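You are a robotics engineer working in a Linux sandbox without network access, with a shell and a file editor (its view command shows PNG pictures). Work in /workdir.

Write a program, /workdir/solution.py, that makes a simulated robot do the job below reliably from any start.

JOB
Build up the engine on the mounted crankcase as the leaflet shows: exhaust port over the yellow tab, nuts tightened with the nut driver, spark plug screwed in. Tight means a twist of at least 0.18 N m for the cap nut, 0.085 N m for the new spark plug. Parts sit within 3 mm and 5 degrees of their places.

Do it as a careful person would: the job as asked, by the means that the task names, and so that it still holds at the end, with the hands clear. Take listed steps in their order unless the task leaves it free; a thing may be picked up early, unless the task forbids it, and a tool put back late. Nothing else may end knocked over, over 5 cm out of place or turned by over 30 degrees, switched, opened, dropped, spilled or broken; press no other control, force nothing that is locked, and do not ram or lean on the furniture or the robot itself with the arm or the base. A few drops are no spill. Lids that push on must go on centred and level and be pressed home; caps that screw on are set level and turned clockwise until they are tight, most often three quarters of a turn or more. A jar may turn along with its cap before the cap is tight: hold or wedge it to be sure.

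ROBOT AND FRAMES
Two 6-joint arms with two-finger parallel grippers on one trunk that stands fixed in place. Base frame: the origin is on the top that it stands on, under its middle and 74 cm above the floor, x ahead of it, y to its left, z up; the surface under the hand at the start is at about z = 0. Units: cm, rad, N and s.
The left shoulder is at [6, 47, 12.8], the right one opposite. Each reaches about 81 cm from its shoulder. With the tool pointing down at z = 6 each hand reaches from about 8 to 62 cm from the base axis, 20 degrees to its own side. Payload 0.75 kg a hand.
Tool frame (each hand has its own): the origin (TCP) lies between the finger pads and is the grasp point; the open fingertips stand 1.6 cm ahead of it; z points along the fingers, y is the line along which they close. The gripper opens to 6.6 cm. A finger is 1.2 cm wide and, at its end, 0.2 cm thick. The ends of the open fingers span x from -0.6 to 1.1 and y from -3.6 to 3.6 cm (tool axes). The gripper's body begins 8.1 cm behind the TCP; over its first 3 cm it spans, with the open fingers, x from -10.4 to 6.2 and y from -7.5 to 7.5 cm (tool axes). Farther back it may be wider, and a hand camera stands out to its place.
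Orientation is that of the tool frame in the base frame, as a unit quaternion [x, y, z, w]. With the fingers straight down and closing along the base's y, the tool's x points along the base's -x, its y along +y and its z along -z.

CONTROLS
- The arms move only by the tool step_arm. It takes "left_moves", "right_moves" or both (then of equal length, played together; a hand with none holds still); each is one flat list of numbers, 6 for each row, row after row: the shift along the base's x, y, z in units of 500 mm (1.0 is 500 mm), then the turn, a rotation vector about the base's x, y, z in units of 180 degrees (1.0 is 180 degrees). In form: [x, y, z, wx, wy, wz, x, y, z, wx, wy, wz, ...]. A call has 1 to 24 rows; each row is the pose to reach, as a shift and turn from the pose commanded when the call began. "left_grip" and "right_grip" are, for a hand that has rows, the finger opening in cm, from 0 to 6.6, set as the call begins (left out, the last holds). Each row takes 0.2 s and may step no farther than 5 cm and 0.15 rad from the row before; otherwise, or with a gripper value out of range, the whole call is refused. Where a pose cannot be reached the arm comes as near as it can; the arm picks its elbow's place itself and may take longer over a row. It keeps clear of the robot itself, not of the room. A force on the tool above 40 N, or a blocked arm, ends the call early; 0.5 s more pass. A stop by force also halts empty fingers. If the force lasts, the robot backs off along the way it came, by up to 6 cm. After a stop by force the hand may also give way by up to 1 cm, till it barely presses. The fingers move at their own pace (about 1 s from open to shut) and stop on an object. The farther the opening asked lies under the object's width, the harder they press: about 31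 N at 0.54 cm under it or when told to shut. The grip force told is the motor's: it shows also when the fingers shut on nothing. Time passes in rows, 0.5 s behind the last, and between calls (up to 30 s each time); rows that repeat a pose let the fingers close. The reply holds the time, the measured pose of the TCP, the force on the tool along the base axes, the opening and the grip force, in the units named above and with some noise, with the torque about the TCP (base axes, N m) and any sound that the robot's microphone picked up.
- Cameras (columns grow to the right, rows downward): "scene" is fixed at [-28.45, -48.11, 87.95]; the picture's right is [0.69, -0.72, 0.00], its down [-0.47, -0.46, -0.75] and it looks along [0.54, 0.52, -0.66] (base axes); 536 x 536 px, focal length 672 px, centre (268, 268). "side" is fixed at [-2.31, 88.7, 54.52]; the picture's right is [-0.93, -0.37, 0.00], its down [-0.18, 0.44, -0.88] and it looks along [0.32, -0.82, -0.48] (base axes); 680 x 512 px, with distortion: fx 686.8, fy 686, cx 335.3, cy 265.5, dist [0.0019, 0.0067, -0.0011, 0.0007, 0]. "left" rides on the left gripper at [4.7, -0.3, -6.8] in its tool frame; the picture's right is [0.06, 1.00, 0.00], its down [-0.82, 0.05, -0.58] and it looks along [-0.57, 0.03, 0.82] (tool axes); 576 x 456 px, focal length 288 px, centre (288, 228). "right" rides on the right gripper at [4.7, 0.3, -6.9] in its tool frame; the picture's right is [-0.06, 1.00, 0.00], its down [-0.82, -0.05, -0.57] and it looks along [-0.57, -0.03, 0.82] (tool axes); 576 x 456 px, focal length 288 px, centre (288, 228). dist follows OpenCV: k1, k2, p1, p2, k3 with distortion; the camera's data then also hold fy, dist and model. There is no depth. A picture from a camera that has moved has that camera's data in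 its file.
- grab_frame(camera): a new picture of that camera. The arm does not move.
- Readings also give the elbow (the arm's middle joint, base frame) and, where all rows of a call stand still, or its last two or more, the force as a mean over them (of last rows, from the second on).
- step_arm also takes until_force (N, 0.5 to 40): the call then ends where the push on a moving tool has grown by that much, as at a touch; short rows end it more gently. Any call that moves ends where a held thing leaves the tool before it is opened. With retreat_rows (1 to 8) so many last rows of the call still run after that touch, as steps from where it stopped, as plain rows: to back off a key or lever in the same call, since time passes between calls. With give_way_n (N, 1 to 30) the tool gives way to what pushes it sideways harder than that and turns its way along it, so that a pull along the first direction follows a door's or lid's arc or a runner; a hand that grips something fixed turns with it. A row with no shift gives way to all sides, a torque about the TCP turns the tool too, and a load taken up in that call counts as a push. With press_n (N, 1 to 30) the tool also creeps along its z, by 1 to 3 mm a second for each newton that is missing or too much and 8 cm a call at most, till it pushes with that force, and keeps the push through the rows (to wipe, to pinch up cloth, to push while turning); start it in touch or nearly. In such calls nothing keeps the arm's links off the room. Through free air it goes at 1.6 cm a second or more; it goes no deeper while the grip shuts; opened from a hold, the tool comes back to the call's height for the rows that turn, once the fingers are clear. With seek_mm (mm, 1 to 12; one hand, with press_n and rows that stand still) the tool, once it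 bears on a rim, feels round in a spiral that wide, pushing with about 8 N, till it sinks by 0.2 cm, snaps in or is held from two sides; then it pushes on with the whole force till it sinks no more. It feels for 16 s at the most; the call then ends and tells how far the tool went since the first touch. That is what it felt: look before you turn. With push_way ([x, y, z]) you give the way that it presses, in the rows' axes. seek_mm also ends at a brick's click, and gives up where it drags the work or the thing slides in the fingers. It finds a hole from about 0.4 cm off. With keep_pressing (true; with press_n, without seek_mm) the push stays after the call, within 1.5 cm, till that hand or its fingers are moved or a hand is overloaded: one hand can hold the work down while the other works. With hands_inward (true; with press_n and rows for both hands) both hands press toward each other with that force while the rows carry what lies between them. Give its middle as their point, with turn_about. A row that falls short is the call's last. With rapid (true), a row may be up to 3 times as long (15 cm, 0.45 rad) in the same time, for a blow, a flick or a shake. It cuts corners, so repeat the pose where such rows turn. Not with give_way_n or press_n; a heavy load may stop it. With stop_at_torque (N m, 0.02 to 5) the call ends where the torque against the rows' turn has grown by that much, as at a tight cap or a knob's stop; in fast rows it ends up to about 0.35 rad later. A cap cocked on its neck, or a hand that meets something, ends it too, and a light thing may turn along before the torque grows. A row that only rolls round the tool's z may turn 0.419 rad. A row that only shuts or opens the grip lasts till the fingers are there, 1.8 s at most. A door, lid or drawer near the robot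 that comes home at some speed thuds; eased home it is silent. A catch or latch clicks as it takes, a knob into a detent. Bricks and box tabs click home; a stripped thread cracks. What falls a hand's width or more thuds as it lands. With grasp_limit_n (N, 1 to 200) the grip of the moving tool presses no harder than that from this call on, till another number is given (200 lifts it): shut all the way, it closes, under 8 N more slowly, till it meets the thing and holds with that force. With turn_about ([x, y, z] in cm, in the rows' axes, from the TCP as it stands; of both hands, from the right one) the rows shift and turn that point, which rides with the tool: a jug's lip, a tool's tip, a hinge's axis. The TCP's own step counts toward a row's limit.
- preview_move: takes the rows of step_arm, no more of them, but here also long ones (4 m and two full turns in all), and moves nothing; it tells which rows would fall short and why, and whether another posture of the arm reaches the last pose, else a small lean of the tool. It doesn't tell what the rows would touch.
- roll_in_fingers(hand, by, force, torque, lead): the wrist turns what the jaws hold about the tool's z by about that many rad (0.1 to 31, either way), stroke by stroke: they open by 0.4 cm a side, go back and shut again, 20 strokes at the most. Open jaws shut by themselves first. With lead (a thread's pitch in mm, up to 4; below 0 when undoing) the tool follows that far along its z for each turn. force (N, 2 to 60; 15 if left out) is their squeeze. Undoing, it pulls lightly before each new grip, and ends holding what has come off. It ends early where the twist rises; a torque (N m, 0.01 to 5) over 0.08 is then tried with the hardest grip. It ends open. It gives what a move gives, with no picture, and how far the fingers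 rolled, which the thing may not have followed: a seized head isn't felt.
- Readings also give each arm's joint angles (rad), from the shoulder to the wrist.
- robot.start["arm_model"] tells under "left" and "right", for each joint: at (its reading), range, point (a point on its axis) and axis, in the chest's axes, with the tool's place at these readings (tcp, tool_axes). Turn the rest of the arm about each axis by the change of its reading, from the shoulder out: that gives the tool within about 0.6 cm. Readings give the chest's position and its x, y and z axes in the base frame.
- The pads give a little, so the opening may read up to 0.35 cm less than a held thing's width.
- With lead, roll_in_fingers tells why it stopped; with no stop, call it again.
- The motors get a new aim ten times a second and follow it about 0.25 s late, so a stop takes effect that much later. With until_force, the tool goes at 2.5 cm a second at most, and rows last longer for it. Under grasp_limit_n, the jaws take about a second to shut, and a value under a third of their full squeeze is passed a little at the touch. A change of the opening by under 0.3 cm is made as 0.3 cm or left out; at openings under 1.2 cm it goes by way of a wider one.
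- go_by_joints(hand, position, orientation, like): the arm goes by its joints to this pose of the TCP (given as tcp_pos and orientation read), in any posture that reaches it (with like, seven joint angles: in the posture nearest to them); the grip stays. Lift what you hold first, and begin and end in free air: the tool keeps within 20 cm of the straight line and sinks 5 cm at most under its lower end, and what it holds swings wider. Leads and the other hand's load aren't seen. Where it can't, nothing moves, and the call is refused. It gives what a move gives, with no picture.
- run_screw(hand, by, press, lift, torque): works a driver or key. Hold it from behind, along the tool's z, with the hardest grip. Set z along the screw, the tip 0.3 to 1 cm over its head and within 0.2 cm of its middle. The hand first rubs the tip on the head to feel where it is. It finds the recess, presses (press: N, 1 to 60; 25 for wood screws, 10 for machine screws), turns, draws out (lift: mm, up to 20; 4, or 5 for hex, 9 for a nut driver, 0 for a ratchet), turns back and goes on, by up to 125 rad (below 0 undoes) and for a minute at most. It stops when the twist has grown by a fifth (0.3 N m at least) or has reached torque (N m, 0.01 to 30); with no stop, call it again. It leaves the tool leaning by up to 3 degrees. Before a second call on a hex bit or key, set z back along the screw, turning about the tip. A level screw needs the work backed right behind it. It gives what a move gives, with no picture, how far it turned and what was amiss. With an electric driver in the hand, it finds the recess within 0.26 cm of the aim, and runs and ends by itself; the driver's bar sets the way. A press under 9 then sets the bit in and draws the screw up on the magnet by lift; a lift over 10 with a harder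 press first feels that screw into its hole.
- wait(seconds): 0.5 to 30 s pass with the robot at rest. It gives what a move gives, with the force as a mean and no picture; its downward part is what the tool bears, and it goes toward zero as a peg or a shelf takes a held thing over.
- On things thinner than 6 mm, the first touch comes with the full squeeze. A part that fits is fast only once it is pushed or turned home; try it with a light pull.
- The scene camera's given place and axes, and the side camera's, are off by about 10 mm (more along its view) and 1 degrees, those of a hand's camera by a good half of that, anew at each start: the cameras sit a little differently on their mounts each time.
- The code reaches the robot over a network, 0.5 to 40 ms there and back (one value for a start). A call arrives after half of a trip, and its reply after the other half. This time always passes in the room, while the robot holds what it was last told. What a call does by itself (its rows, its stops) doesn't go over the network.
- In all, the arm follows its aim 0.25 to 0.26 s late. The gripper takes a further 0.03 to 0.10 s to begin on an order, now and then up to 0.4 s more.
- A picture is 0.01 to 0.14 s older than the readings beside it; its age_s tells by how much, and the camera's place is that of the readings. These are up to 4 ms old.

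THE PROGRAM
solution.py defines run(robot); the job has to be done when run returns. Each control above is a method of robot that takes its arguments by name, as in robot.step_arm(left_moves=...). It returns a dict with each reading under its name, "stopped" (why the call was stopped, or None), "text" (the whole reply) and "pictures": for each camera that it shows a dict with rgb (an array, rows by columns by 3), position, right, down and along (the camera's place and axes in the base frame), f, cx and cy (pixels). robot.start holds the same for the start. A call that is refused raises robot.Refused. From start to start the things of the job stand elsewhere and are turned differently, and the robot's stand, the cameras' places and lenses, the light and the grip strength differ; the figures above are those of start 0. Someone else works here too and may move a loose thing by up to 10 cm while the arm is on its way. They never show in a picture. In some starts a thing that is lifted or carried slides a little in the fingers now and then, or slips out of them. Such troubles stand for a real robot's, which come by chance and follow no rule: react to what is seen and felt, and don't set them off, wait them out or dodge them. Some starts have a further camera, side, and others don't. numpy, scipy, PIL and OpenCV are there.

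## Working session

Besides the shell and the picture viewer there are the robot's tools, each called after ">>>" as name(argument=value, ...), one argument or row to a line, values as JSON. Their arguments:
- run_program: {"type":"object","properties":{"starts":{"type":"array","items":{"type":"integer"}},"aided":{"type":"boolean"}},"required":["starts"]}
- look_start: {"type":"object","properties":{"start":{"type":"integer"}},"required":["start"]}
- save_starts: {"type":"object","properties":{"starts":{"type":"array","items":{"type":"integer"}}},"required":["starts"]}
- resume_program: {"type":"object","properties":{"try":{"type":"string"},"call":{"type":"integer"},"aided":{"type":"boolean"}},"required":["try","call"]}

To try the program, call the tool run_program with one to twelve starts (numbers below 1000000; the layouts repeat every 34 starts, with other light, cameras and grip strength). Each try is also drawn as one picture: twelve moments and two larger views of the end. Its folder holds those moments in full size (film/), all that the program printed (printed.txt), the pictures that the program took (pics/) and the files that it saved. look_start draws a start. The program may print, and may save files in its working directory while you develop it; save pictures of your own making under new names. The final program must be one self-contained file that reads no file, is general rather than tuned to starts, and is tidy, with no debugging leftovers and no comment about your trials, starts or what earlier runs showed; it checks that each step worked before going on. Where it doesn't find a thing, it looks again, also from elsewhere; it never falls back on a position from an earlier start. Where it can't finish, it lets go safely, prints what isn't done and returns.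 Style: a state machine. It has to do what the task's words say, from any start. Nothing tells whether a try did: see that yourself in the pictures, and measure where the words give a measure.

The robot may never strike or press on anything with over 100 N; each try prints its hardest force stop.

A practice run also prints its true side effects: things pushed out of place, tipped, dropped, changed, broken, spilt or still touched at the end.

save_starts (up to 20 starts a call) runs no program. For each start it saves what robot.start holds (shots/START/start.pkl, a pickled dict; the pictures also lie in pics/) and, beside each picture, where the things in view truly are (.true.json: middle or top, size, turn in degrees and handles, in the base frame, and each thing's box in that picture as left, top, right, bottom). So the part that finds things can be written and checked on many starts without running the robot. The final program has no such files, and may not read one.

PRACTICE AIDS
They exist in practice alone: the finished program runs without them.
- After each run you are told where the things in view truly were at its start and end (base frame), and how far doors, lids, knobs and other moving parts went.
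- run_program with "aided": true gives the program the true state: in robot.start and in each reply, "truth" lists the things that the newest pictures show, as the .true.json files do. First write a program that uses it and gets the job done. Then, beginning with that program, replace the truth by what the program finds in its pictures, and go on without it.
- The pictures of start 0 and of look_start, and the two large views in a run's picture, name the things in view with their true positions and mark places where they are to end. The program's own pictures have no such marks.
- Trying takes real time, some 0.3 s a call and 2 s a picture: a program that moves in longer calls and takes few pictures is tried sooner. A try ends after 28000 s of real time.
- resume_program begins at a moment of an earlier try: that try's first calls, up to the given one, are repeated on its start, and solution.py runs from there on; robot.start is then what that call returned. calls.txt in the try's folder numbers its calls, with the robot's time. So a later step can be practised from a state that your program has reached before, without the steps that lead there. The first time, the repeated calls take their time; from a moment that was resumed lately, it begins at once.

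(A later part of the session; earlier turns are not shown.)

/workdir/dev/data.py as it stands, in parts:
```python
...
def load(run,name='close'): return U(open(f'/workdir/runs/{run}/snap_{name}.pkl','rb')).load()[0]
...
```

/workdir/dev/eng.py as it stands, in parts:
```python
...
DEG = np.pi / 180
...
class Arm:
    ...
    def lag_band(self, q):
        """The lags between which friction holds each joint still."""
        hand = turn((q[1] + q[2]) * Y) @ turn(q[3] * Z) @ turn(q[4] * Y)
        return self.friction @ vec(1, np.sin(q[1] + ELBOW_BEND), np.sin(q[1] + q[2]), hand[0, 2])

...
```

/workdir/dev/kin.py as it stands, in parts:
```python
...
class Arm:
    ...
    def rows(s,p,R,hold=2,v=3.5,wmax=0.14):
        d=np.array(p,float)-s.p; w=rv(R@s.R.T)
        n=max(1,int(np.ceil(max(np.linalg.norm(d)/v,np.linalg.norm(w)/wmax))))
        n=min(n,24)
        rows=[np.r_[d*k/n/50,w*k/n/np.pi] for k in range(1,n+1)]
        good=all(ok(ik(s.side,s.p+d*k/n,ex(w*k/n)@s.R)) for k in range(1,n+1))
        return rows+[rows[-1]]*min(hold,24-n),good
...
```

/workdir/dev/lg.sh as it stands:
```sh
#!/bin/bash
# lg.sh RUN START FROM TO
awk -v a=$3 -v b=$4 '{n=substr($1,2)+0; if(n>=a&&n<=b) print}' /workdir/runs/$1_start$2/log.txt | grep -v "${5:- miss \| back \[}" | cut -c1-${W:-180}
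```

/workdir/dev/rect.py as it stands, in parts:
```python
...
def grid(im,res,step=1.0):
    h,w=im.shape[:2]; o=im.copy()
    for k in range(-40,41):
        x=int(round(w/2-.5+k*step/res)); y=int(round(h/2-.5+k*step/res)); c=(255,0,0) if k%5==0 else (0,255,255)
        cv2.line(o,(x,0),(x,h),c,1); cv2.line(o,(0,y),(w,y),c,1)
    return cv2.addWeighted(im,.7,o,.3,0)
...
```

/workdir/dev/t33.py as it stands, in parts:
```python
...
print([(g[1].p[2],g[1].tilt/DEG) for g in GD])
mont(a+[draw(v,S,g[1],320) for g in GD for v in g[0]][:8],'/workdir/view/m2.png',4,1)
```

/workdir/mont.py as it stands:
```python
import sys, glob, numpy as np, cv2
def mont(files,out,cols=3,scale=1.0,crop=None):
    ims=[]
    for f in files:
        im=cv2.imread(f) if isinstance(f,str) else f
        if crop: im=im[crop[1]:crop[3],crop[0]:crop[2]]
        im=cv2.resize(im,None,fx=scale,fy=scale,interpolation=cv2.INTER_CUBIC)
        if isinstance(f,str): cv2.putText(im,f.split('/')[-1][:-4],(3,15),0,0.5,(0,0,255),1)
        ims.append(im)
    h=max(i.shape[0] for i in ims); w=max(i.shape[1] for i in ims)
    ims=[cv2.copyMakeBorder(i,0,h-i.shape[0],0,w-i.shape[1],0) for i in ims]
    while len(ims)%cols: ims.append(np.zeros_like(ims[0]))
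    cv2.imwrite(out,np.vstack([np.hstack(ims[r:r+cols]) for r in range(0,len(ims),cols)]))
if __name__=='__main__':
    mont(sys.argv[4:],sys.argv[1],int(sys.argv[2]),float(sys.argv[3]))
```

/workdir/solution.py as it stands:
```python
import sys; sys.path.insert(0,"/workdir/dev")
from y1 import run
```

View /workdir/runs/017_start22/film.png

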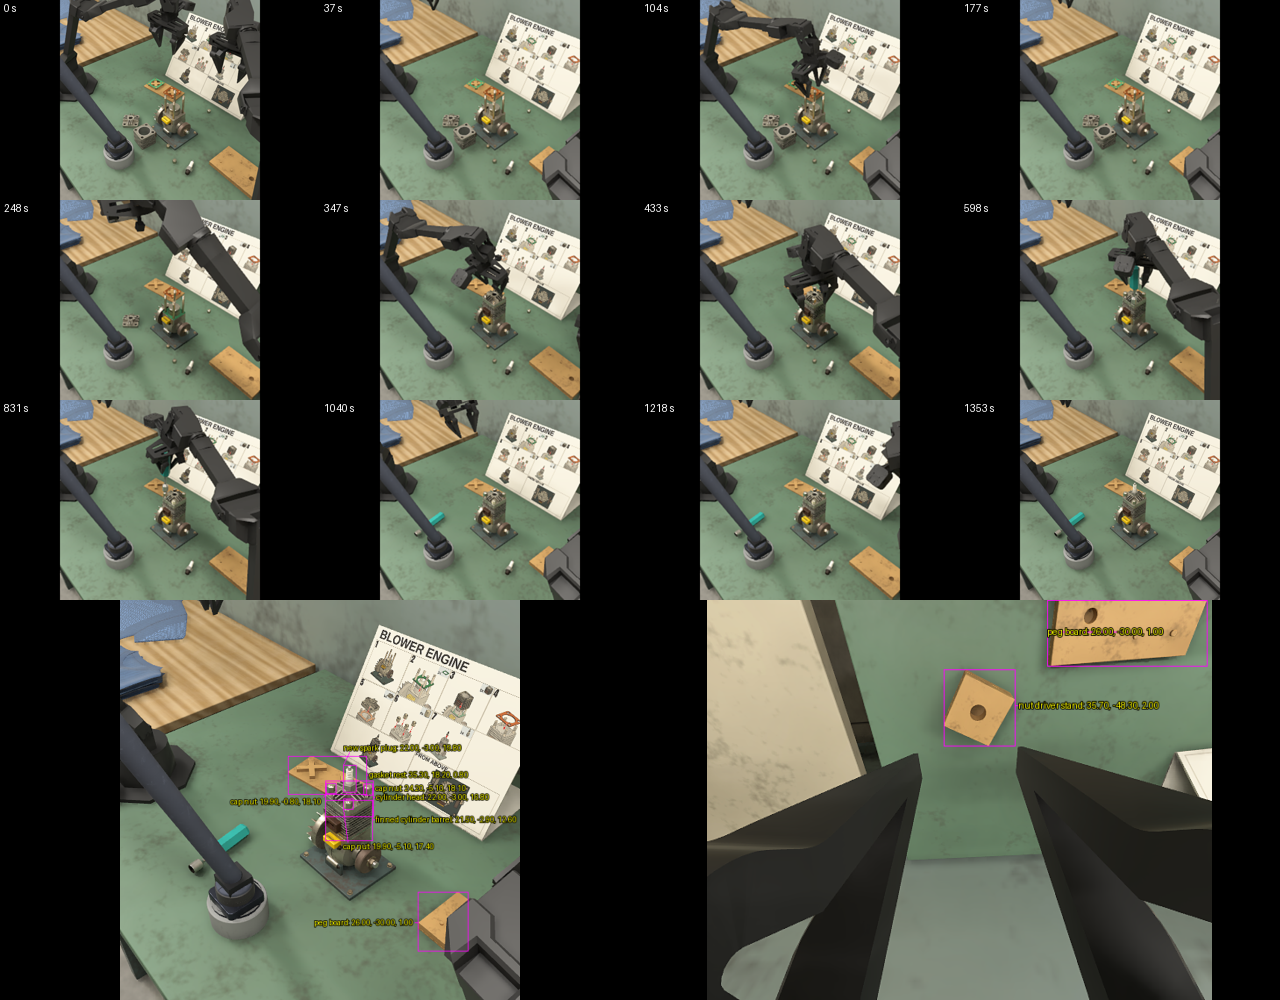

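```bash
cd /workdir; dev/lg.sh 017 8 611 662 XXX | grep "miss\|probe\|truth" | cut -c1-110; echo; dev/lg.sh 017 11 589 624 XXX | grep "miss\|probe\|truth"| cut -c1-110; echo;  dev/lg.sh 017 22 450 477 XXX | grep "miss\|probe\|truth"| cut -c1-110; ls runs/017_start8/pics | head -5; ls runs/017_start8/pics | wc -l
```

```text
[613 1174s]    truth [28.2, -38.4, 13.4] [6.5, 20.3] yaw 80.0 tilt 0 mine [ 27.63 -38.45  13.26]
[615 1176s]    miss [ 0.02 -0.13 -0.05] [-0.45  0.21  0.01]
[616 1177s]    miss [ 0.07 -0.01  0.08] [ 0.07  0.15 -0.43]
[617 1178s]    miss [-0.14  0.25  0.08] [-0.29  0.11  1.71]
[618 1179s]    miss [0.   0.06 0.12] [-0.23  0.14  0.1 ]
[620 1180s]    miss [ 0.01  0.17 -0.04] [-0.05 -0.24  0.61]
[621 1181s]    miss [ 0.04 -0.03  0.09] [-0.02  0.13 -0.45]
[622 1183s] probe [ 0.15 -0.17  2.36] asked 1.75 [ 0.   0.  12.4]
[623 1183s]    truth [28.1, -38.1, 10.9] [4.0, 17.8] yaw 80.0 tilt 1 mine [ 27.53 -38.2   10.8 ]
[625 1185s]    truth [28.2, -38.3, 13.3] [6.4, 20.2] yaw 79.0 tilt 1 mine [ 27.66 -38.4   13.22]
[627 1187s]    miss [0.05 0.02 0.01] [-0.17 -0.06 -0.  ]
[628 1188s]    miss [0.07 0.01 0.06] [-0.05 -0.09 -0.16]
[629 1189s]    miss [0.05 0.02 0.17] [ 0.1  -0.29 -0.09]
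[631 1190s]    miss [-0.    0.13 -0.07] [-0.25 -0.04  0.36]
[632 1191s]    miss [ 0.    0.02 -0.04] [-0.11  0.06  0.18]
[633 1193s] probe [ 0.18 -0.35  2.31] asked 1.75 [-0.5 -1.  12.3]
[634 1193s]    truth [28.2, -38.3, 10.9] [4.0, 17.8] yaw 80.0 tilt 1 mine [ 27.66 -38.42  10.8 ]
[636 1194s]    truth [28.3, -38.4, 13.4] [6.4, 20.3] yaw 80.0 tilt 1 mine [ 27.75 -38.44  13.3 ]
[638 1196s]    miss [0.05 0.07 0.04] [-0.14 -0.17  0.17]
[639 1197s]    miss [0.06 0.03 0.06] [-0.16 -0.06  0.08]
[640 1198s]    miss [-0.06 -0.07  0.11] [ 0.08  0.22 -0.46]
[641 1199s]    miss [0.36 0.3  0.04] [-0.31 -1.04  1.44]
[642 1200s]    miss [0.19 0.05 0.09] [-0.36 -0.48  0.03]
[644 1202s]    miss [-0.06  0.22 -0.04] [-0.12  0.02  0.63]
[645 1202s]    miss [ 0.1  -0.08  0.04] [-0.05 -0.18  0.01]
[646 1204s]    miss [-0.2   0.5   0.13] [0.12 0.01 0.69]
[647 1204s]    miss [ 0.01 -0.09  0.09] [-0.36 -0.13  0.17]
[648 1205s]    miss [ 0.02 -0.09  0.11] [-0.36 -0.13  0.17]
[649 1207s] probe [ 0.12 -0.3   2.34] asked 1.75 [-0.4  0.9 12.5]
[652 1224s]    truth [27.7, -38.5, 10.9] [4.0, 17.9] yaw 80.0 tilt 2 mine [ 27.24 -38.64  10.5 ]
[654 1226s]    truth [28.1, -38.1, 13.2] [6.3, 20.1] yaw 81.0 tilt 1 mine [ 27.52 -38.2   13.06]
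[655 1227s]    miss [0.05 0.2  0.17] [ 0.4  -0.07 -0.42]
[656 1228s]    miss [ 0.03 -0.03  0.25] [-0.01 -0.14  0.2 ]
[657 1229s]    miss [0.07 0.22 0.18] [ 0.5  -0.09 -0.11]
[658 1230s]    miss [-0.01 -0.06  0.27] [-0.18  0.   -0.26]
[659 1231s]    miss [-0.04  0.14  0.34] [ 0.32  0.05 -0.34]
[660 1232s]    miss [-0.05 -0.05  0.32] [-0.11  0.    0.15]
[661 1233s] probe [-0.02  0.02  1.54] asked 1.75 [0.9 1.6 4.2]
[662 1233s]    truth [28.0, -37.9, 10.2] [3.3, 17.1] yaw 81.0 tilt 0 mine [ 27.51 -37.96  10.08]

[591 1120s]    truth [47.9, -48.5, 12.8] [5.9, 19.7] yaw 152.0 tilt 1 mine [ 47.92 -48.52  12.7 ]
[592 1121s]    miss [-0.08  0.1  -0.06] [0.1  0.26 0.14]
[593 1122s]    miss [-0.02 -0.06  0.04] [ 0.08  0.1  -0.08]
[594 1123s]    miss [ 0.04 -0.03  0.08] [-0.11 -0.09 -0.12]
[596 1124s]    miss [-0.11  0.08 -0.04] [ 0.01  0.25 -0.22]
[597 1125s]    miss [0.03 0.04 0.01] [ 0.08 -0.08  0.21]
[598 1127s] probe [0.13 0.04 2.42] asked 1.75 [ 1.4 -1.8 13.3]
[599 1127s]    truth [48.0, -48.5, 10.9] [4.0, 17.8] yaw 152.0 tilt 1 mine [ 48.14 -48.55  10.82]
[601 1128s]    truth [47.8, -48.6, 12.6] [5.7, 19.6] yaw 152.0 tilt 2 mine [ 47.92 -48.57  12.59]
[602 1130s]    miss [ 0.04  0.08 -0.04] [ 0.06 -0.33 -0.1 ]
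[603 1131s]    miss [0.01 0.06 0.07] [ 0.13 -0.18  0.15]
[604 1132s]    miss [ 0.02 -0.13  0.03] [-0.41 -0.18  0.13]
[605 1132s]    miss [0.03 0.08 0.06] [ 0.16 -0.21 -0.32]
[606 1133s]    miss [-0.04  0.1   0.06] [ 0.25 -0.08  0.03]
[608 1135s]    miss [ 0.05  0.07 -0.08] [-0.21 -0.    0.02]
[609 1136s]    miss [ 0.1  -0.07  0.07] [ 0.31 -0.32 -0.03]
[610 1137s]    miss [0.09 0.03 0.07] [ 0.22 -0.3  -0.02]
[611 1138s]    miss [-0.19  0.    0.12] [-0.19  0.35 -0.16]
[612 1139s]    miss [-0.04  0.07  0.19] [-0.06 -0.01 -0.21]
[613 1140s] probe [ 0.15 -0.04  2.37] asked 1.75 [ 7.9 -1.3 16.4]
[614 1140s]    truth [47.8, -48.8, 10.9] [3.9, 17.8] yaw 152.0 tilt 1 mine [ 47.94 -48.75  10.77]
[616 1142s]    truth [47.8, -48.6, 12.6] [5.7, 19.5] yaw 152.0 tilt 2 mine [ 47.87 -48.55  12.52]
[617 1143s]    miss [-0.01 -0.13  0.26] [-0.17 -0.35  0.06]
[618 1144s]    miss [-0.02  0.03  0.26] [-0.22 -0.26  0.02]
[620 1146s]    miss [ 0.12 -0.07  0.37] [ 0.13 -0.34  0.31]
[621 1147s]    miss [ 0.16 -0.04  0.39] [-0.   -0.32  0.28]
[622 1148s]    miss [-0.01 -0.06  0.38] [-0.2   0.16 -0.22]
[623 1149s] probe [ 0.22 -0.01  2.4 ] asked 1.75 [ 4.5 -1.2 18.3]

[452 810s]    truth [19.8, -0.7, 27.5] [20.6, 34.5] yaw -30.0 tilt 1 mine [19.83 -0.73 27.43]
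[453 812s]    miss [-0.04 -0.17  0.22] [ 0.39 -0.05  0.06]
[454 812s]    miss [0.02 0.21 0.23] [ 0.63 -0.25  0.08]
[455 813s]    miss [-0.02  0.17  0.21] [ 0.56 -0.06 -0.04]
[456 814s]    miss [ 0.06 -0.12  0.13] [ 0.07  0.06 -0.06]
[457 815s]    miss [0.15 0.11 0.16] [ 0.4  -0.04 -0.11]
[458 816s]    miss [-0.05 -0.07  0.16] [ 0.05 -0.09 -0.18]
[459 817s]    miss [-0.05 -0.06  0.16] [ 0.11 -0.11 -0.16]
[460 818s]    miss [0.03 0.27 0.16] [0.7  0.02 0.42]
[461 819s]    miss [-0.01  0.07  0.08] [ 0.28  0.04 -0.05]
[462 820s]    miss [-0.02  0.08  0.05] [ 0.28  0.04 -0.04]
[463 821s] probe [ 0.07 -0.07  1.28] asked 0.8 [ 3.5 10.8  8.7]
[465 824s]    truth [19.8, -1.0, 25.4] [18.5, 32.4] yaw -90.0 tilt 2 mine [19.76 -1.   25.28]
[467 827s]    truth [19.8, -0.8, 27.5] [20.6, 34.4] yaw -30.0 tilt 0 mine [19.81 -0.85 27.66]
[468 828s]    miss [-0.07 -0.01  0.1 ] [ 0.5   0.17 -0.2 ]
[469 829s]    miss [0.07 0.18 0.15] [ 0.48 -0.31  0.16]
[470 830s]    miss [0.04 0.19 0.13] [ 0.48 -0.18 -0.22]
[471 831s]    miss [-0.03  0.18  0.09] [0.48 0.17 0.33]
[472 832s]    miss [-0.17 -0.22 -0.04] [-0.39  0.45  0.42]
[473 833s]    miss [-0.08  0.07  0.14] [ 0.3   0.15 -0.13]
[474 834s]    miss [-0.03  0.02  0.15] [ 0.14 -0.03  0.01]
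[475 835s] probe [ 0.   -0.05  1.51] asked 0.8 [4.3 9.8 9. ]
[477 838s]    truth [19.9, -1.0, 25.4] [18.5, 32.4] yaw -90.0 tilt 1 mine [19.84 -1.01 25.42]
000_left.json
000_left.png
000_right.json
000_right.png
000_scene.json
282
```

```bash
cd /workdir/dev; cat data.py | head -30; cat > m1.py <<'EOF'
import sys,pickle,glob; sys.path.insert(0,'/workdir/dev')
from eng import *
np.set_printoptions(suppress=True,linewidth=200,precision=2)
def moves(run):
    f=open(f'/workdir/runs/{run}/moves.pkl','rb'); L=[]
    while True:
        try: L.append(pickle.load(f))
        except EOFError: return L
if __name__=='__main__':
    L=moves(sys.argv[1])
    for m in L:
        if int(sys.argv[2])<=m['n']<=int(sys.argv[3]):
            print(m['n'],m['side'][0],len(m['aims']),'daim',(m['aims'][-1]-m['a0'])/DEG,'dq',(m['q']-m['q0'])/DEG,'lag',(m['aims'][-1]-m['q'])/DEG)
EOF
python3 m1.py 017_start8 612 662
```

```text
"""old snapshots under the current code"""
import sys,pickle,types,time,json,glob,io
sys.path[:0]=['/workdir','/workdir/dev']
import numpy as np, cv2, build
from mont import mont
from harness import true_things
np.set_printoptions(suppress=True,linewidth=220,precision=2)
E=types.ModuleType('eng'); sys.modules['eng']=E; open('/workdir/dev/eng.py','w').write(build.source()); exec(compile(build.source(),'/workdir/dev/eng.py','exec'),E.__dict__); E.trace=lambda *a:None
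globals().update({k:v for k,v in E.__dict__.items() if not k.startswith('__')})
class Blank: pass
class U(pickle.Unpickler):
    def find_class(s,m,n):
        if m=='eng' and (n in('Thing','Part','Job','Shape','Outline') or not hasattr(E,n)): return Blank
        if m=='eng' and n=='Grip': return type('G',(tuple,),{'__new__':lambda c,*a:tuple.__new__(c,a)})
        return super().find_class(m,n)
def load(run,name='close'): return U(open(f'/workdir/runs/{run}/snap_{name}.pkl','rb')).load()[0]
RUNS=[f'016_start{n}' for n in(2,4,8,11,14,23,25,26,27,30,31,32)]+['011_start1','011_start10','011_start13','011_start22','010_start0']
def truth(n):
    T={}
    for t in true_things(n):
        p=upright(np.r_[t['centre'][:2],t['foot_top_z'][0]],t['yaw']*DEG); nm=t['name']
        key={'green base gasket':'base gasket','finned cylinder barrel':'barrel','copper head gasket':'head gasket','cylinder head':'head','new spark plug':'spark plug','teal nut driver':'nut driver','nut driver stand':'stand','engine leaflet':'leaflet'}.get(nm,nm)
        if key=='barrel': p=p@upright((0,.55,0),np.pi/2)
        T.setdefault(key,[]).append(p)
    T['crankcase']=[upright(np.r_[pickle.load(open('/workdir/dev/crank.pkl','rb'))[n%34],0])]
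    return T
def draw(view,shape,pose,size=300,half=None,reach=2):
    pts,n,off,con=match_outline(view,shape,pose,reach)
    uv=view.project(pts); c=(uv.min(0)+uv.max(0))/2 if len(uv) else view.project(pose.p)
    half=half or ((uv.max(0)-uv.min(0)).max()*.6 if len(uv) else 50); scale=size/2/half
612 r 3 daim [ 0.25  3.06  4.63 -0.47 -6.03 -1.21] dq [-0.39  1.46  4.97  0.   -6.03 -2.01] lag [ 1.6   0.49  0.54 -0.55 -1.15  0.31]
614 r 3 daim [-0.19  0.    2.23  1.1  -2.75 -0.16] dq [-0.22  0.07  2.04  0.83 -2.59 -0.01] lag [ 1.63  0.42  0.74 -0.27 -1.31  0.16]
615 r 1 daim [ 1.49  0.24  0.46 -0.58 -0.87  0.12] dq [ 1.36 -0.05  0.66 -0.2  -1.03 -0.17] lag [ 1.77  0.72  0.54 -0.65 -1.16  0.45]
616 r 2 daim [ 0.06  0.    0.   -0.32  0.    0.17] dq [ 0.35  0.15  0.06 -0.51 -0.06  0.07] lag [ 1.48  0.56  0.47 -0.46 -1.1   0.56]
617 r 2 daim [-1.72 -0.   -0.    0.91 -0.1   0.17] dq [-1.3  -0.02  0.08  0.52 -0.23  0.63] lag [ 1.06  0.59  0.39 -0.08 -0.97  0.09]
618 r 2 daim [ 1.03  0.    0.   -0.47  0.49 -1.  ] dq [ 0.73  0.03  0.03 -0.22  0.08 -0.81] lag [ 1.35  0.55  0.36 -0.33 -0.56 -0.1 ]
619 r 1 daim [-0.86  0.15  0.3  -0.01 -0.65  0.29] dq [-0.55  0.2  -0.02 -0.01  0.   -0.02] lag [ 1.05  0.51  0.69 -0.34 -1.21  0.22]
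620 r 1 daim [ 0.91  0.33  0.4  -0.12 -0.77  0.17] dq [ 0.36  0.36  0.33 -0.01 -0.51  0.25] lag [ 1.59  0.48  0.75 -0.45 -1.47  0.14]
621 r 2 daim [ 0.5  -0.   -0.   -0.08 -0.16 -0.59] dq [ 0.69 -0.09  0.3  -0.17 -0.49 -0.42] lag [ 1.4   0.58  0.45 -0.37 -1.14 -0.03]
622 r 5 daim [-1.58  0.53  1.07  0.84 -1.34 -0.46] dq [-1.22  0.21  0.69  0.59 -1.08 -0.38] lag [ 1.04  0.9   0.83 -0.12 -1.4  -0.12]
624 r 5 daim [ 0.18 -3.44 -4.52 -0.76  6.04  1.55] dq [-0.46 -1.58 -3.48 -0.32  4.92  1.05] lag [ 1.68 -0.96 -0.21 -0.56 -0.28  0.38]
626 r 3 daim [-0.38  2.33  2.11  0.2  -2.53 -1.47] dq [-0.18  0.74  1.28  0.   -1.84 -1.05] lag [ 1.48  0.63  0.62 -0.36 -0.97 -0.04]
627 r 2 daim [ 1.33  0.45  0.34 -0.14 -0.53  0.38] dq [ 1.13  0.39  0.44  0.   -0.5   0.05] lag [ 1.68  0.69  0.53 -0.5  -1.01  0.3 ]
628 r 2 daim [ 0.16 -0.   -0.   -0.1  -0.14  0.18] dq [ 0.15  0.06  0.03 -0.11 -0.04  0.02] lag [ 1.69  0.63  0.49 -0.5  -1.11  0.45]
629 r 2 daim [ 0.   -0.   -0.   -0.   -0.16  0.16] dq [ 0.09  0.33 -0.05 -0.07 -0.09  0.17] lag [ 1.6   0.3   0.54 -0.42 -1.18  0.44]
630 r 1 daim [-1.49 -0.06  0.42  0.82 -0.29 -0.96] dq [-0.87 -0.06  0.49  0.48 -0.57 -0.43] lag [ 0.98  0.3   0.47 -0.08 -0.9  -0.09]
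631 r 1 daim [ 0.84  0.13  0.18 -0.53 -0.47  0.38] dq [ 0.25 -0.02  0.21 -0.18 -0.29 -0.04] lag [ 1.58  0.45  0.44 -0.43 -1.08  0.33]
632 r 2 daim [ 0.54 -0.   -0.   -0.17 -0.15  0.22] dq [ 0.42  0.01  0.02 -0.12 -0.15  0.27] lag [ 1.69  0.44  0.42 -0.49 -1.07  0.29]
633 r 5 daim [-1.38  0.73  1.28  0.42 -1.66 -1.11] dq [-0.98  0.24  0.96  0.11 -1.4  -0.88] lag [ 1.29  0.94  0.75 -0.18 -1.33  0.07]
635 r 5 daim [-0.   -3.44 -4.52 -0.37  6.03  1.56] dq [-0.38 -1.68 -3.51  0.11  4.96  1.19] lag [ 1.68 -0.82 -0.26 -0.66 -0.25  0.44]
637 r 3 daim [-0.06  2.43  2.07  0.07 -2.43 -0.77] dq [ 0.32  1.15  0.96 -0.22 -1.43 -0.  ] lag [ 1.3   0.47  0.85 -0.37 -1.26 -0.33]
638 r 2 daim [ 1.16  0.3   0.57 -0.15 -0.82 -0.06] dq [ 0.82  0.33  0.66 -0.   -0.77 -0.26] lag [ 1.64  0.43  0.76 -0.52 -1.31 -0.12]
639 r 2 daim [ 0.29 -0.   -0.   -0.11 -0.18  0.29] dq [ 0.12 -0.09  0.11  0.   -0.14 -0.  ] lag [ 1.81  0.52  0.64 -0.63 -1.35  0.17]
640 r 2 daim [ 0.18 -0.   -0.   -0.11 -0.17  0.11] dq [ 0.54  0.13 -0.09 -0.29 -0.28  0.05] lag [ 1.44  0.39  0.73 -0.45 -1.24  0.23]
641 r 2 daim [-1.75  0.    0.    0.86  1.58  0.18] dq [-1.55 -0.09  0.16  0.68  1.03  0.33] lag [ 1.24  0.48  0.57 -0.27 -0.69  0.08]
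642 r 2 daim [ 0.98 -0.   -0.   -0.32 -0.97 -0.98] dq [ 0.7   0.1  -0.06 -0.17 -0.44 -0.77] lag [ 1.52  0.38  0.63 -0.42 -1.22 -0.13]
643 r 1 daim [-0.85  0.1   0.19 -0.13 -0.56  0.53] dq [-0.42 -0.06  0.22 -0.23 -0.73  0.09] lag [ 1.09  0.53  0.6  -0.32 -1.05  0.32]
644 r 1 daim [ 0.94  0.36  0.32 -0.1  -0.62  0.27] dq [ 0.24  0.24  0.37  0.01 -0.57  0.17] lag [ 1.78  0.65  0.55 -0.43 -1.1   0.41]
645 r 2 daim [ 0.67 -0.   -0.   -0.09 -0.07  0.06] dq [ 0.81  0.17  0.02 -0.   -0.02  0.19] lag [ 1.64  0.48  0.53 -0.52 -1.15  0.29]
646 r 2 daim [-1.64 -0.   -0.   -0.08 -0.13 -0.79] dq [-1.23  0.15  0.   -0.29 -0.2  -0.51] lag [ 1.24  0.34  0.53 -0.31 -1.09  0.01]
647 r 2 daim [ 1.15 -0.   -0.    0.77  0.    0.46] dq [ 0.88 -0.06  0.05  0.56  0.01  0.17] lag [ 1.51  0.4   0.48 -0.1  -1.1   0.3 ]
648 r 2 daim [ 0.17  0.    0.   -0.44  0.    0.11] dq [ 0.   -0.    0.04  0.   -0.04 -0.01] lag [ 1.67  0.4   0.43 -0.55 -1.05  0.41]
649 r 5 daim [-1.29  0.49  1.15  0.05 -1.45 -1.  ] dq [-0.99  0.12  0.69 -0.   -0.92 -0.82] lag [ 1.37  0.77  0.89 -0.5  -1.59  0.24]
650 r 2 daim [0. 0. 0. 0. 0. 0.] dq [-0.34 -0.91  1.52  0.   -0.84 -0.17] lag [ 1.71  1.68 -0.62 -0.5  -0.75  0.41]
653 r 5 daim [ 1.65 -1.18 -5.   -0.77  5.41  2.12] dq [ 1.41 -0.47 -4.28 -0.79  4.89  1.88] lag [ 0.28 -1.3  -0.83  0.08  0.34  0.18]
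655 r 3 daim [ 1.6   1.64  3.05 -1.47 -4.14  1.72] dq [ 1.78  0.3   2.13 -1.6  -3.47  1.59] lag [ 0.11  0.04  0.08  0.2  -0.32  0.31]
656 r 2 daim [ 0.    0.    0.    0.52 -0.31  0.24] dq [-0.02  0.11  0.11  0.52 -0.33  0.37] lag [ 0.13 -0.07 -0.03  0.2  -0.3   0.18]
657 r 1 daim [-0.16  0.4   0.76 -0.47 -0.83 -0.84] dq [ 0.05  0.25  0.69 -0.51 -0.84 -0.22] lag [-0.09  0.08  0.04  0.25 -0.29 -0.44]
658 r 2 daim [ 0.    0.    0.    0.52 -0.37 -0.14] dq [-0.1   0.15  0.1   0.63 -0.42 -0.56] lag [ 0.02 -0.07 -0.07  0.14 -0.24 -0.02]
659 r 2 daim [ 0.    0.    0.   -0.48  0.    0.39] dq [ 0.11  0.08  0.01 -0.5  -0.05  0.21] lag [-0.09 -0.15 -0.08  0.16 -0.19  0.17]
660 r 2 daim [-0.    0.    0.    0.48  0.    0.19] dq [-0.13 -0.    0.01  0.5  -0.1   0.17] lag [ 0.03 -0.15 -0.09  0.14 -0.09  0.19]
661 r 4 daim [ 0.16  0.87  1.46 -0.41 -1.92 -0.89] dq [ 0.17  0.72  1.36 -0.1  -1.99 -0.8 ] lag [ 0.02  0.01  0.   -0.17 -0.02  0.1 ]
```

```bash
cd /workdir/dev; cat > m2.py <<'EOF'
from m1 import *
import matplotlib; matplotlib.use('Agg'); import matplotlib.pyplot as plt
runs=sys.argv[1:]
fig,ax=plt.subplots(6,len(runs),figsize=(9*len(runs),13),squeeze=False)
A=Arm.__new__(Arm); A.friction=FRICTION_LAG
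for c,run in enumerate(runs):
    L=moves(run); anch=[int(l.split()[0][1:]) for l in open(f'/workdir/runs/{run}/log.txt') if ' anchor ' in l]
    for j in range(6):
        for side,col in(('left','b'),('right','r')):
            M=[m for m in L if m['side']==side and abs(m['q'][j]-m['q0'][j])>.4*DEG and not m['stop']]
            up=np.array([int(m['q'][j]>m['q0'][j]) for m in M]); n=np.array([m['n'] for m in M])
            r=np.array([m['aims'][-1][j]-m['q'][j]-A.lag_band(m['q'])[u,j] for m,u in zip(M,up)])/DEG
            ax[j,c].plot(n[up==1],r[up==1],col+'^',ms=3); ax[j,c].plot(n[up==0],r[up==0],col+'v',ms=3,mfc='none')
        for a in anch: ax[j,c].axvline(a,c='g',lw=.5)
        ax[j,c].set_ylim(-2.5,2.5); ax[j,c].grid()
plt.tight_layout(); plt.savefig('/workdir/view/m2.png',dpi=90)
EOF
python3 m2.py 017_start8 017_start22
```

```text
Traceback (most recent call last):
  File "/workdir/dev/m2.py", line 2, in <module>
    import matplotlib; matplotlib.use('Agg'); import matplotlib.pyplot as plt
    ^^^^^^^^^^^^^^^^^
ModuleNotFoundError: No module named 'matplotlib'
```

```bash
cd /workdir/dev; cat > plot.py <<'EOF'
import numpy as np, cv2
class Plot:
    def __init__(s,xr,yr,size=(800,180),title=''):
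        s.xr,s.yr,s.size=xr,yr,size; s.im=np.full((size[1],size[0],3),255,np.uint8)
        for v in np.linspace(yr[0],yr[1],5): s.line((xr[0],v),(xr[1],v),(220,220,220)); cv2.putText(s.im,'%.2g'%v,(2,min(max(s.px(0,v)[1],10),size[1]-2)),0,.35,(0,0,0))
        for v in np.linspace(xr[0],xr[1],9): s.line((v,yr[0]),(v,yr[1]),(235,235,235)); cv2.putText(s.im,'%.3g'%v,(s.px(v,0)[0],size[1]-3),0,.35,(0,0,0))
        cv2.putText(s.im,title,(40,12),0,.45,(0,0,0)); cv2.rectangle(s.im,(0,0),(size[0]-1,size[1]-1),(0,0,0))
    def px(s,x,y): return int((x-s.xr[0])/(s.xr[1]-s.xr[0])*s.size[0]),int((s.yr[1]-y)/(s.yr[1]-s.yr[0])*s.size[1])
    def line(s,a,b,c): cv2.line(s.im,s.px(*a),s.px(*b),c)
    def dots(s,x,y,c,fill=True,r=2):
        for a,b in zip(x,y): cv2.circle(s.im,s.px(a,b),r,c,-1 if fill else 1)
def save(rows,name): cv2.imwrite('/workdir/view/'+name,np.vstack([np.hstack([p.im for p in r]) for r in rows]))
EOF
cat > m2.py <<'EOF'
from m1 import *
from plot import *
runs=sys.argv[1:]; rows=[[] for j in range(6)]
A=Arm.__new__(Arm); A.friction=FRICTION_LAG
for c,run in enumerate(runs):
    L=moves(run); anch=[int(l.split()[0][1:]) for l in open(f'/workdir/runs/{run}/log.txt') if ' anchor ' in l]
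    for j in range(6):
        P=Plot((0,800),(-2,2),title=f'{run} j{j}'); rows[j].append(P)
        for side,col in(('left',(255,0,0)),('right',(0,0,255))):
            M=[m for m in L if m['side']==side and abs(m['q'][j]-m['q0'][j])>.4*DEG and not m['stop']]
            up=np.array([int(m['q'][j]>m['q0'][j]) for m in M]); n=np.array([m['n'] for m in M])
            r=np.array([m['aims'][-1][j]-m['q'][j]-A.lag_band(m['q'])[u,j] for m,u in zip(M,up)])/DEG
            P.dots(n[up==1],r[up==1],col); P.dots(n[up==0],r[up==0],col,False)
        for a in anch: P.line((a,-2),(a,2),(0,180,0))
save(rows,'m2.png')
EOF
python3 m2.py 017_start8 017_start22
```

```text
(no output)
```

View /workdir/view/m2.png

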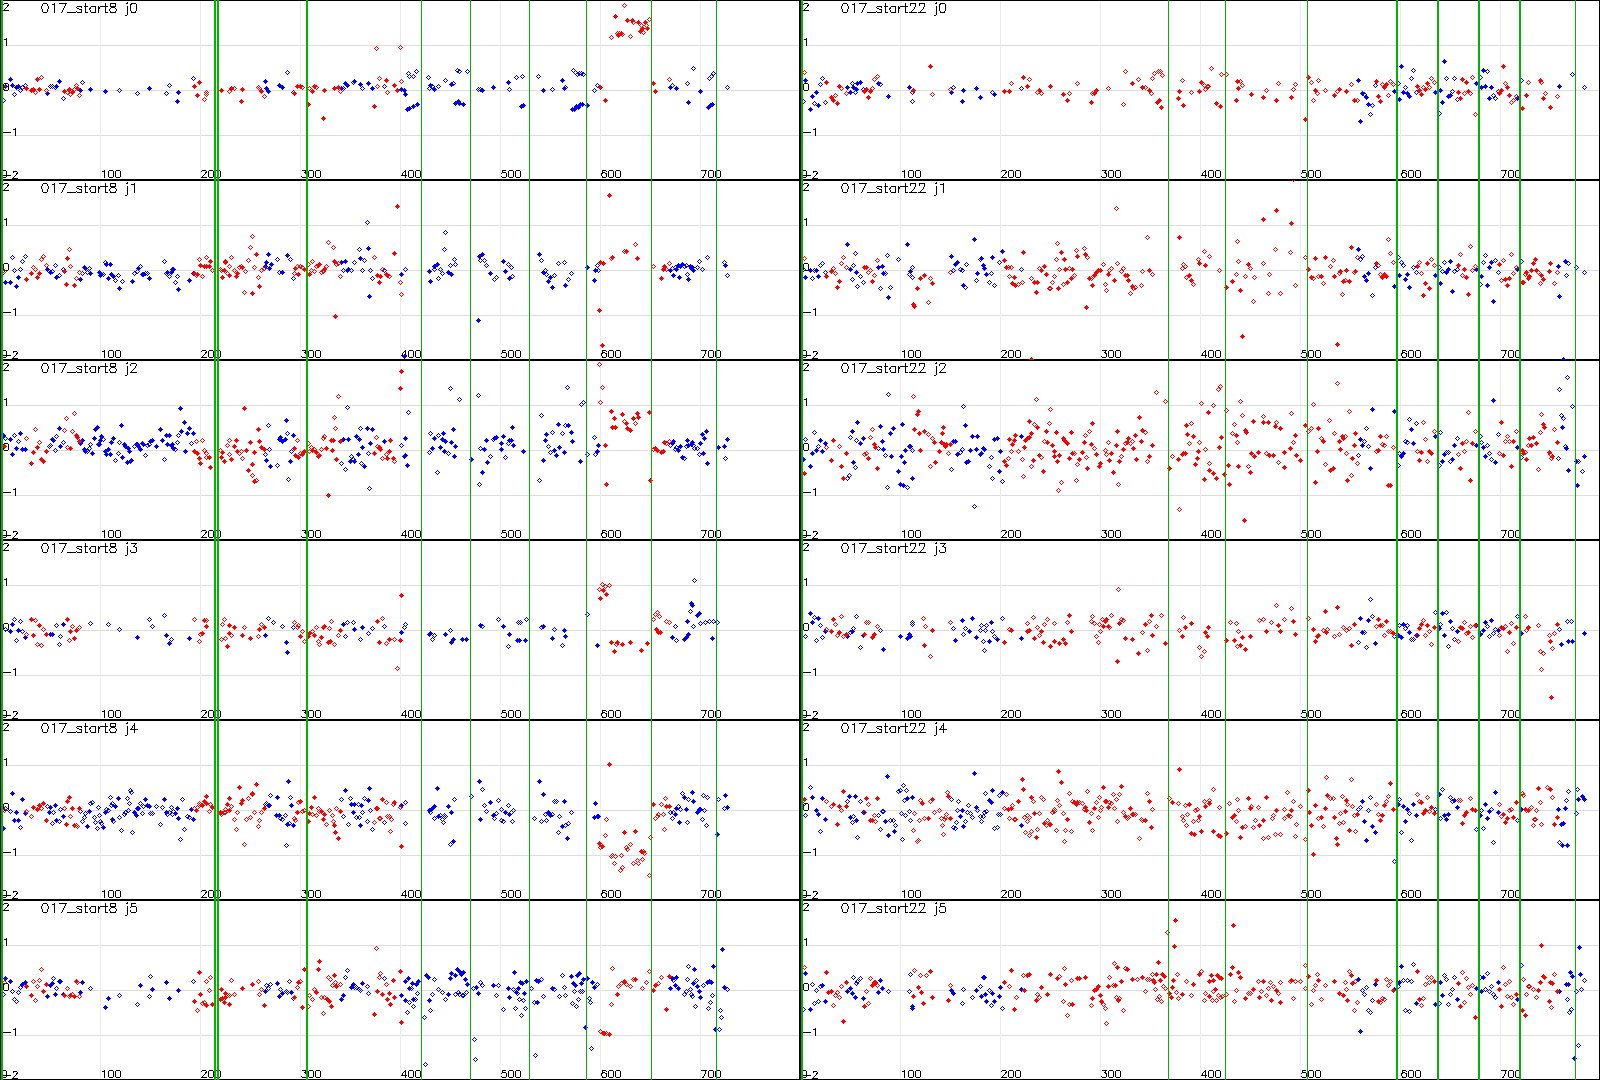

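```bash
cd /workdir; ls; wc -l src/*; cat build.py; ls dev runs | head -100
```

```text
__pycache__
build.py
dev
mont.py
pics
runs
shots
solution.py
src
start0
view
  117 src/a_geometry.py
  224 src/b_arm.py
  126 src/c_view.py
  147 src/d_calibrate.py
  114 src/e_outline.py
  145 src/f_things.py
   74 src/g_find.py
  113 src/h_plan.py
  153 src/i_scene.py
  120 src/j_plan.py
  187 src/k_cell.py
  232 src/l_hands.py
  157 src/m_job.py
 1909 total
import glob,sys
def source(): return ''.join(open(f).read() for f in sorted(glob.glob('/workdir/src/[a-z]_*.py')))
if __name__=='__main__':
    open('/workdir/dev/eng.py','w').write(source())
    if 'final' in sys.argv: open('/workdir/solution.py','w').write(source())
dev:
__pycache__
ba.py
ba2.py
crank.pkl
data.py
ed.py
eng.py
f_things_old.txt
fake.py
fitarm.py
found_010_start0.pkl
found_011_start1.pkl
found_011_start10.pkl
found_011_start13.pkl
found_011_start22.pkl
found_016_start11.pkl
found_016_start14.pkl
found_016_start2.pkl
found_016_start23.pkl
found_016_start25.pkl
found_016_start26.pkl
found_016_start27.pkl
found_016_start30.pkl
found_016_start31.pkl
found_016_start32.pkl
found_016_start4.pkl
found_016_start8.pkl
fr2.py
fr3.py
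harness.py
k_job_old.txt
kin.py
lg.sh
m1.py
m2.py
o1.txt
o2.txt
off.py
pba.py
plot.py
rect.py
scene_010_start0.pkl
scene_011_start1.pkl
scene_011_start10.pkl
scene_011_start13.pkl
scene_011_start22.pkl
scene_016_start11.pkl
scene_016_start14.pkl
scene_016_start2.pkl
scene_016_start23.pkl
scene_016_start25.pkl
scene_016_start26.pkl
scene_016_start27.pkl
scene_016_start30.pkl
scene_016_start31.pkl
scene_016_start32.pkl
scene_016_start4.pkl
scene_016_start8.pkl
sf.py
src_old
t1.py
t10.py
t11.py
t12.py
t13.py
t14.py
t15.py
t16.py
t17.py
t18.py
t19.py
t2.py
t20.py
t21.py
t22.py
t23.py
t24.py
t25.py
t26.py
t27.py
t28.py
t29.py
t3.py
t30.py
t31.py
t32.py
t33.py
t34.py
t35.py
t4.py
t5.py
t6.py
t7.py
t8.py
t9.py
u1.py
u10.py
u11.py
u12.py
```

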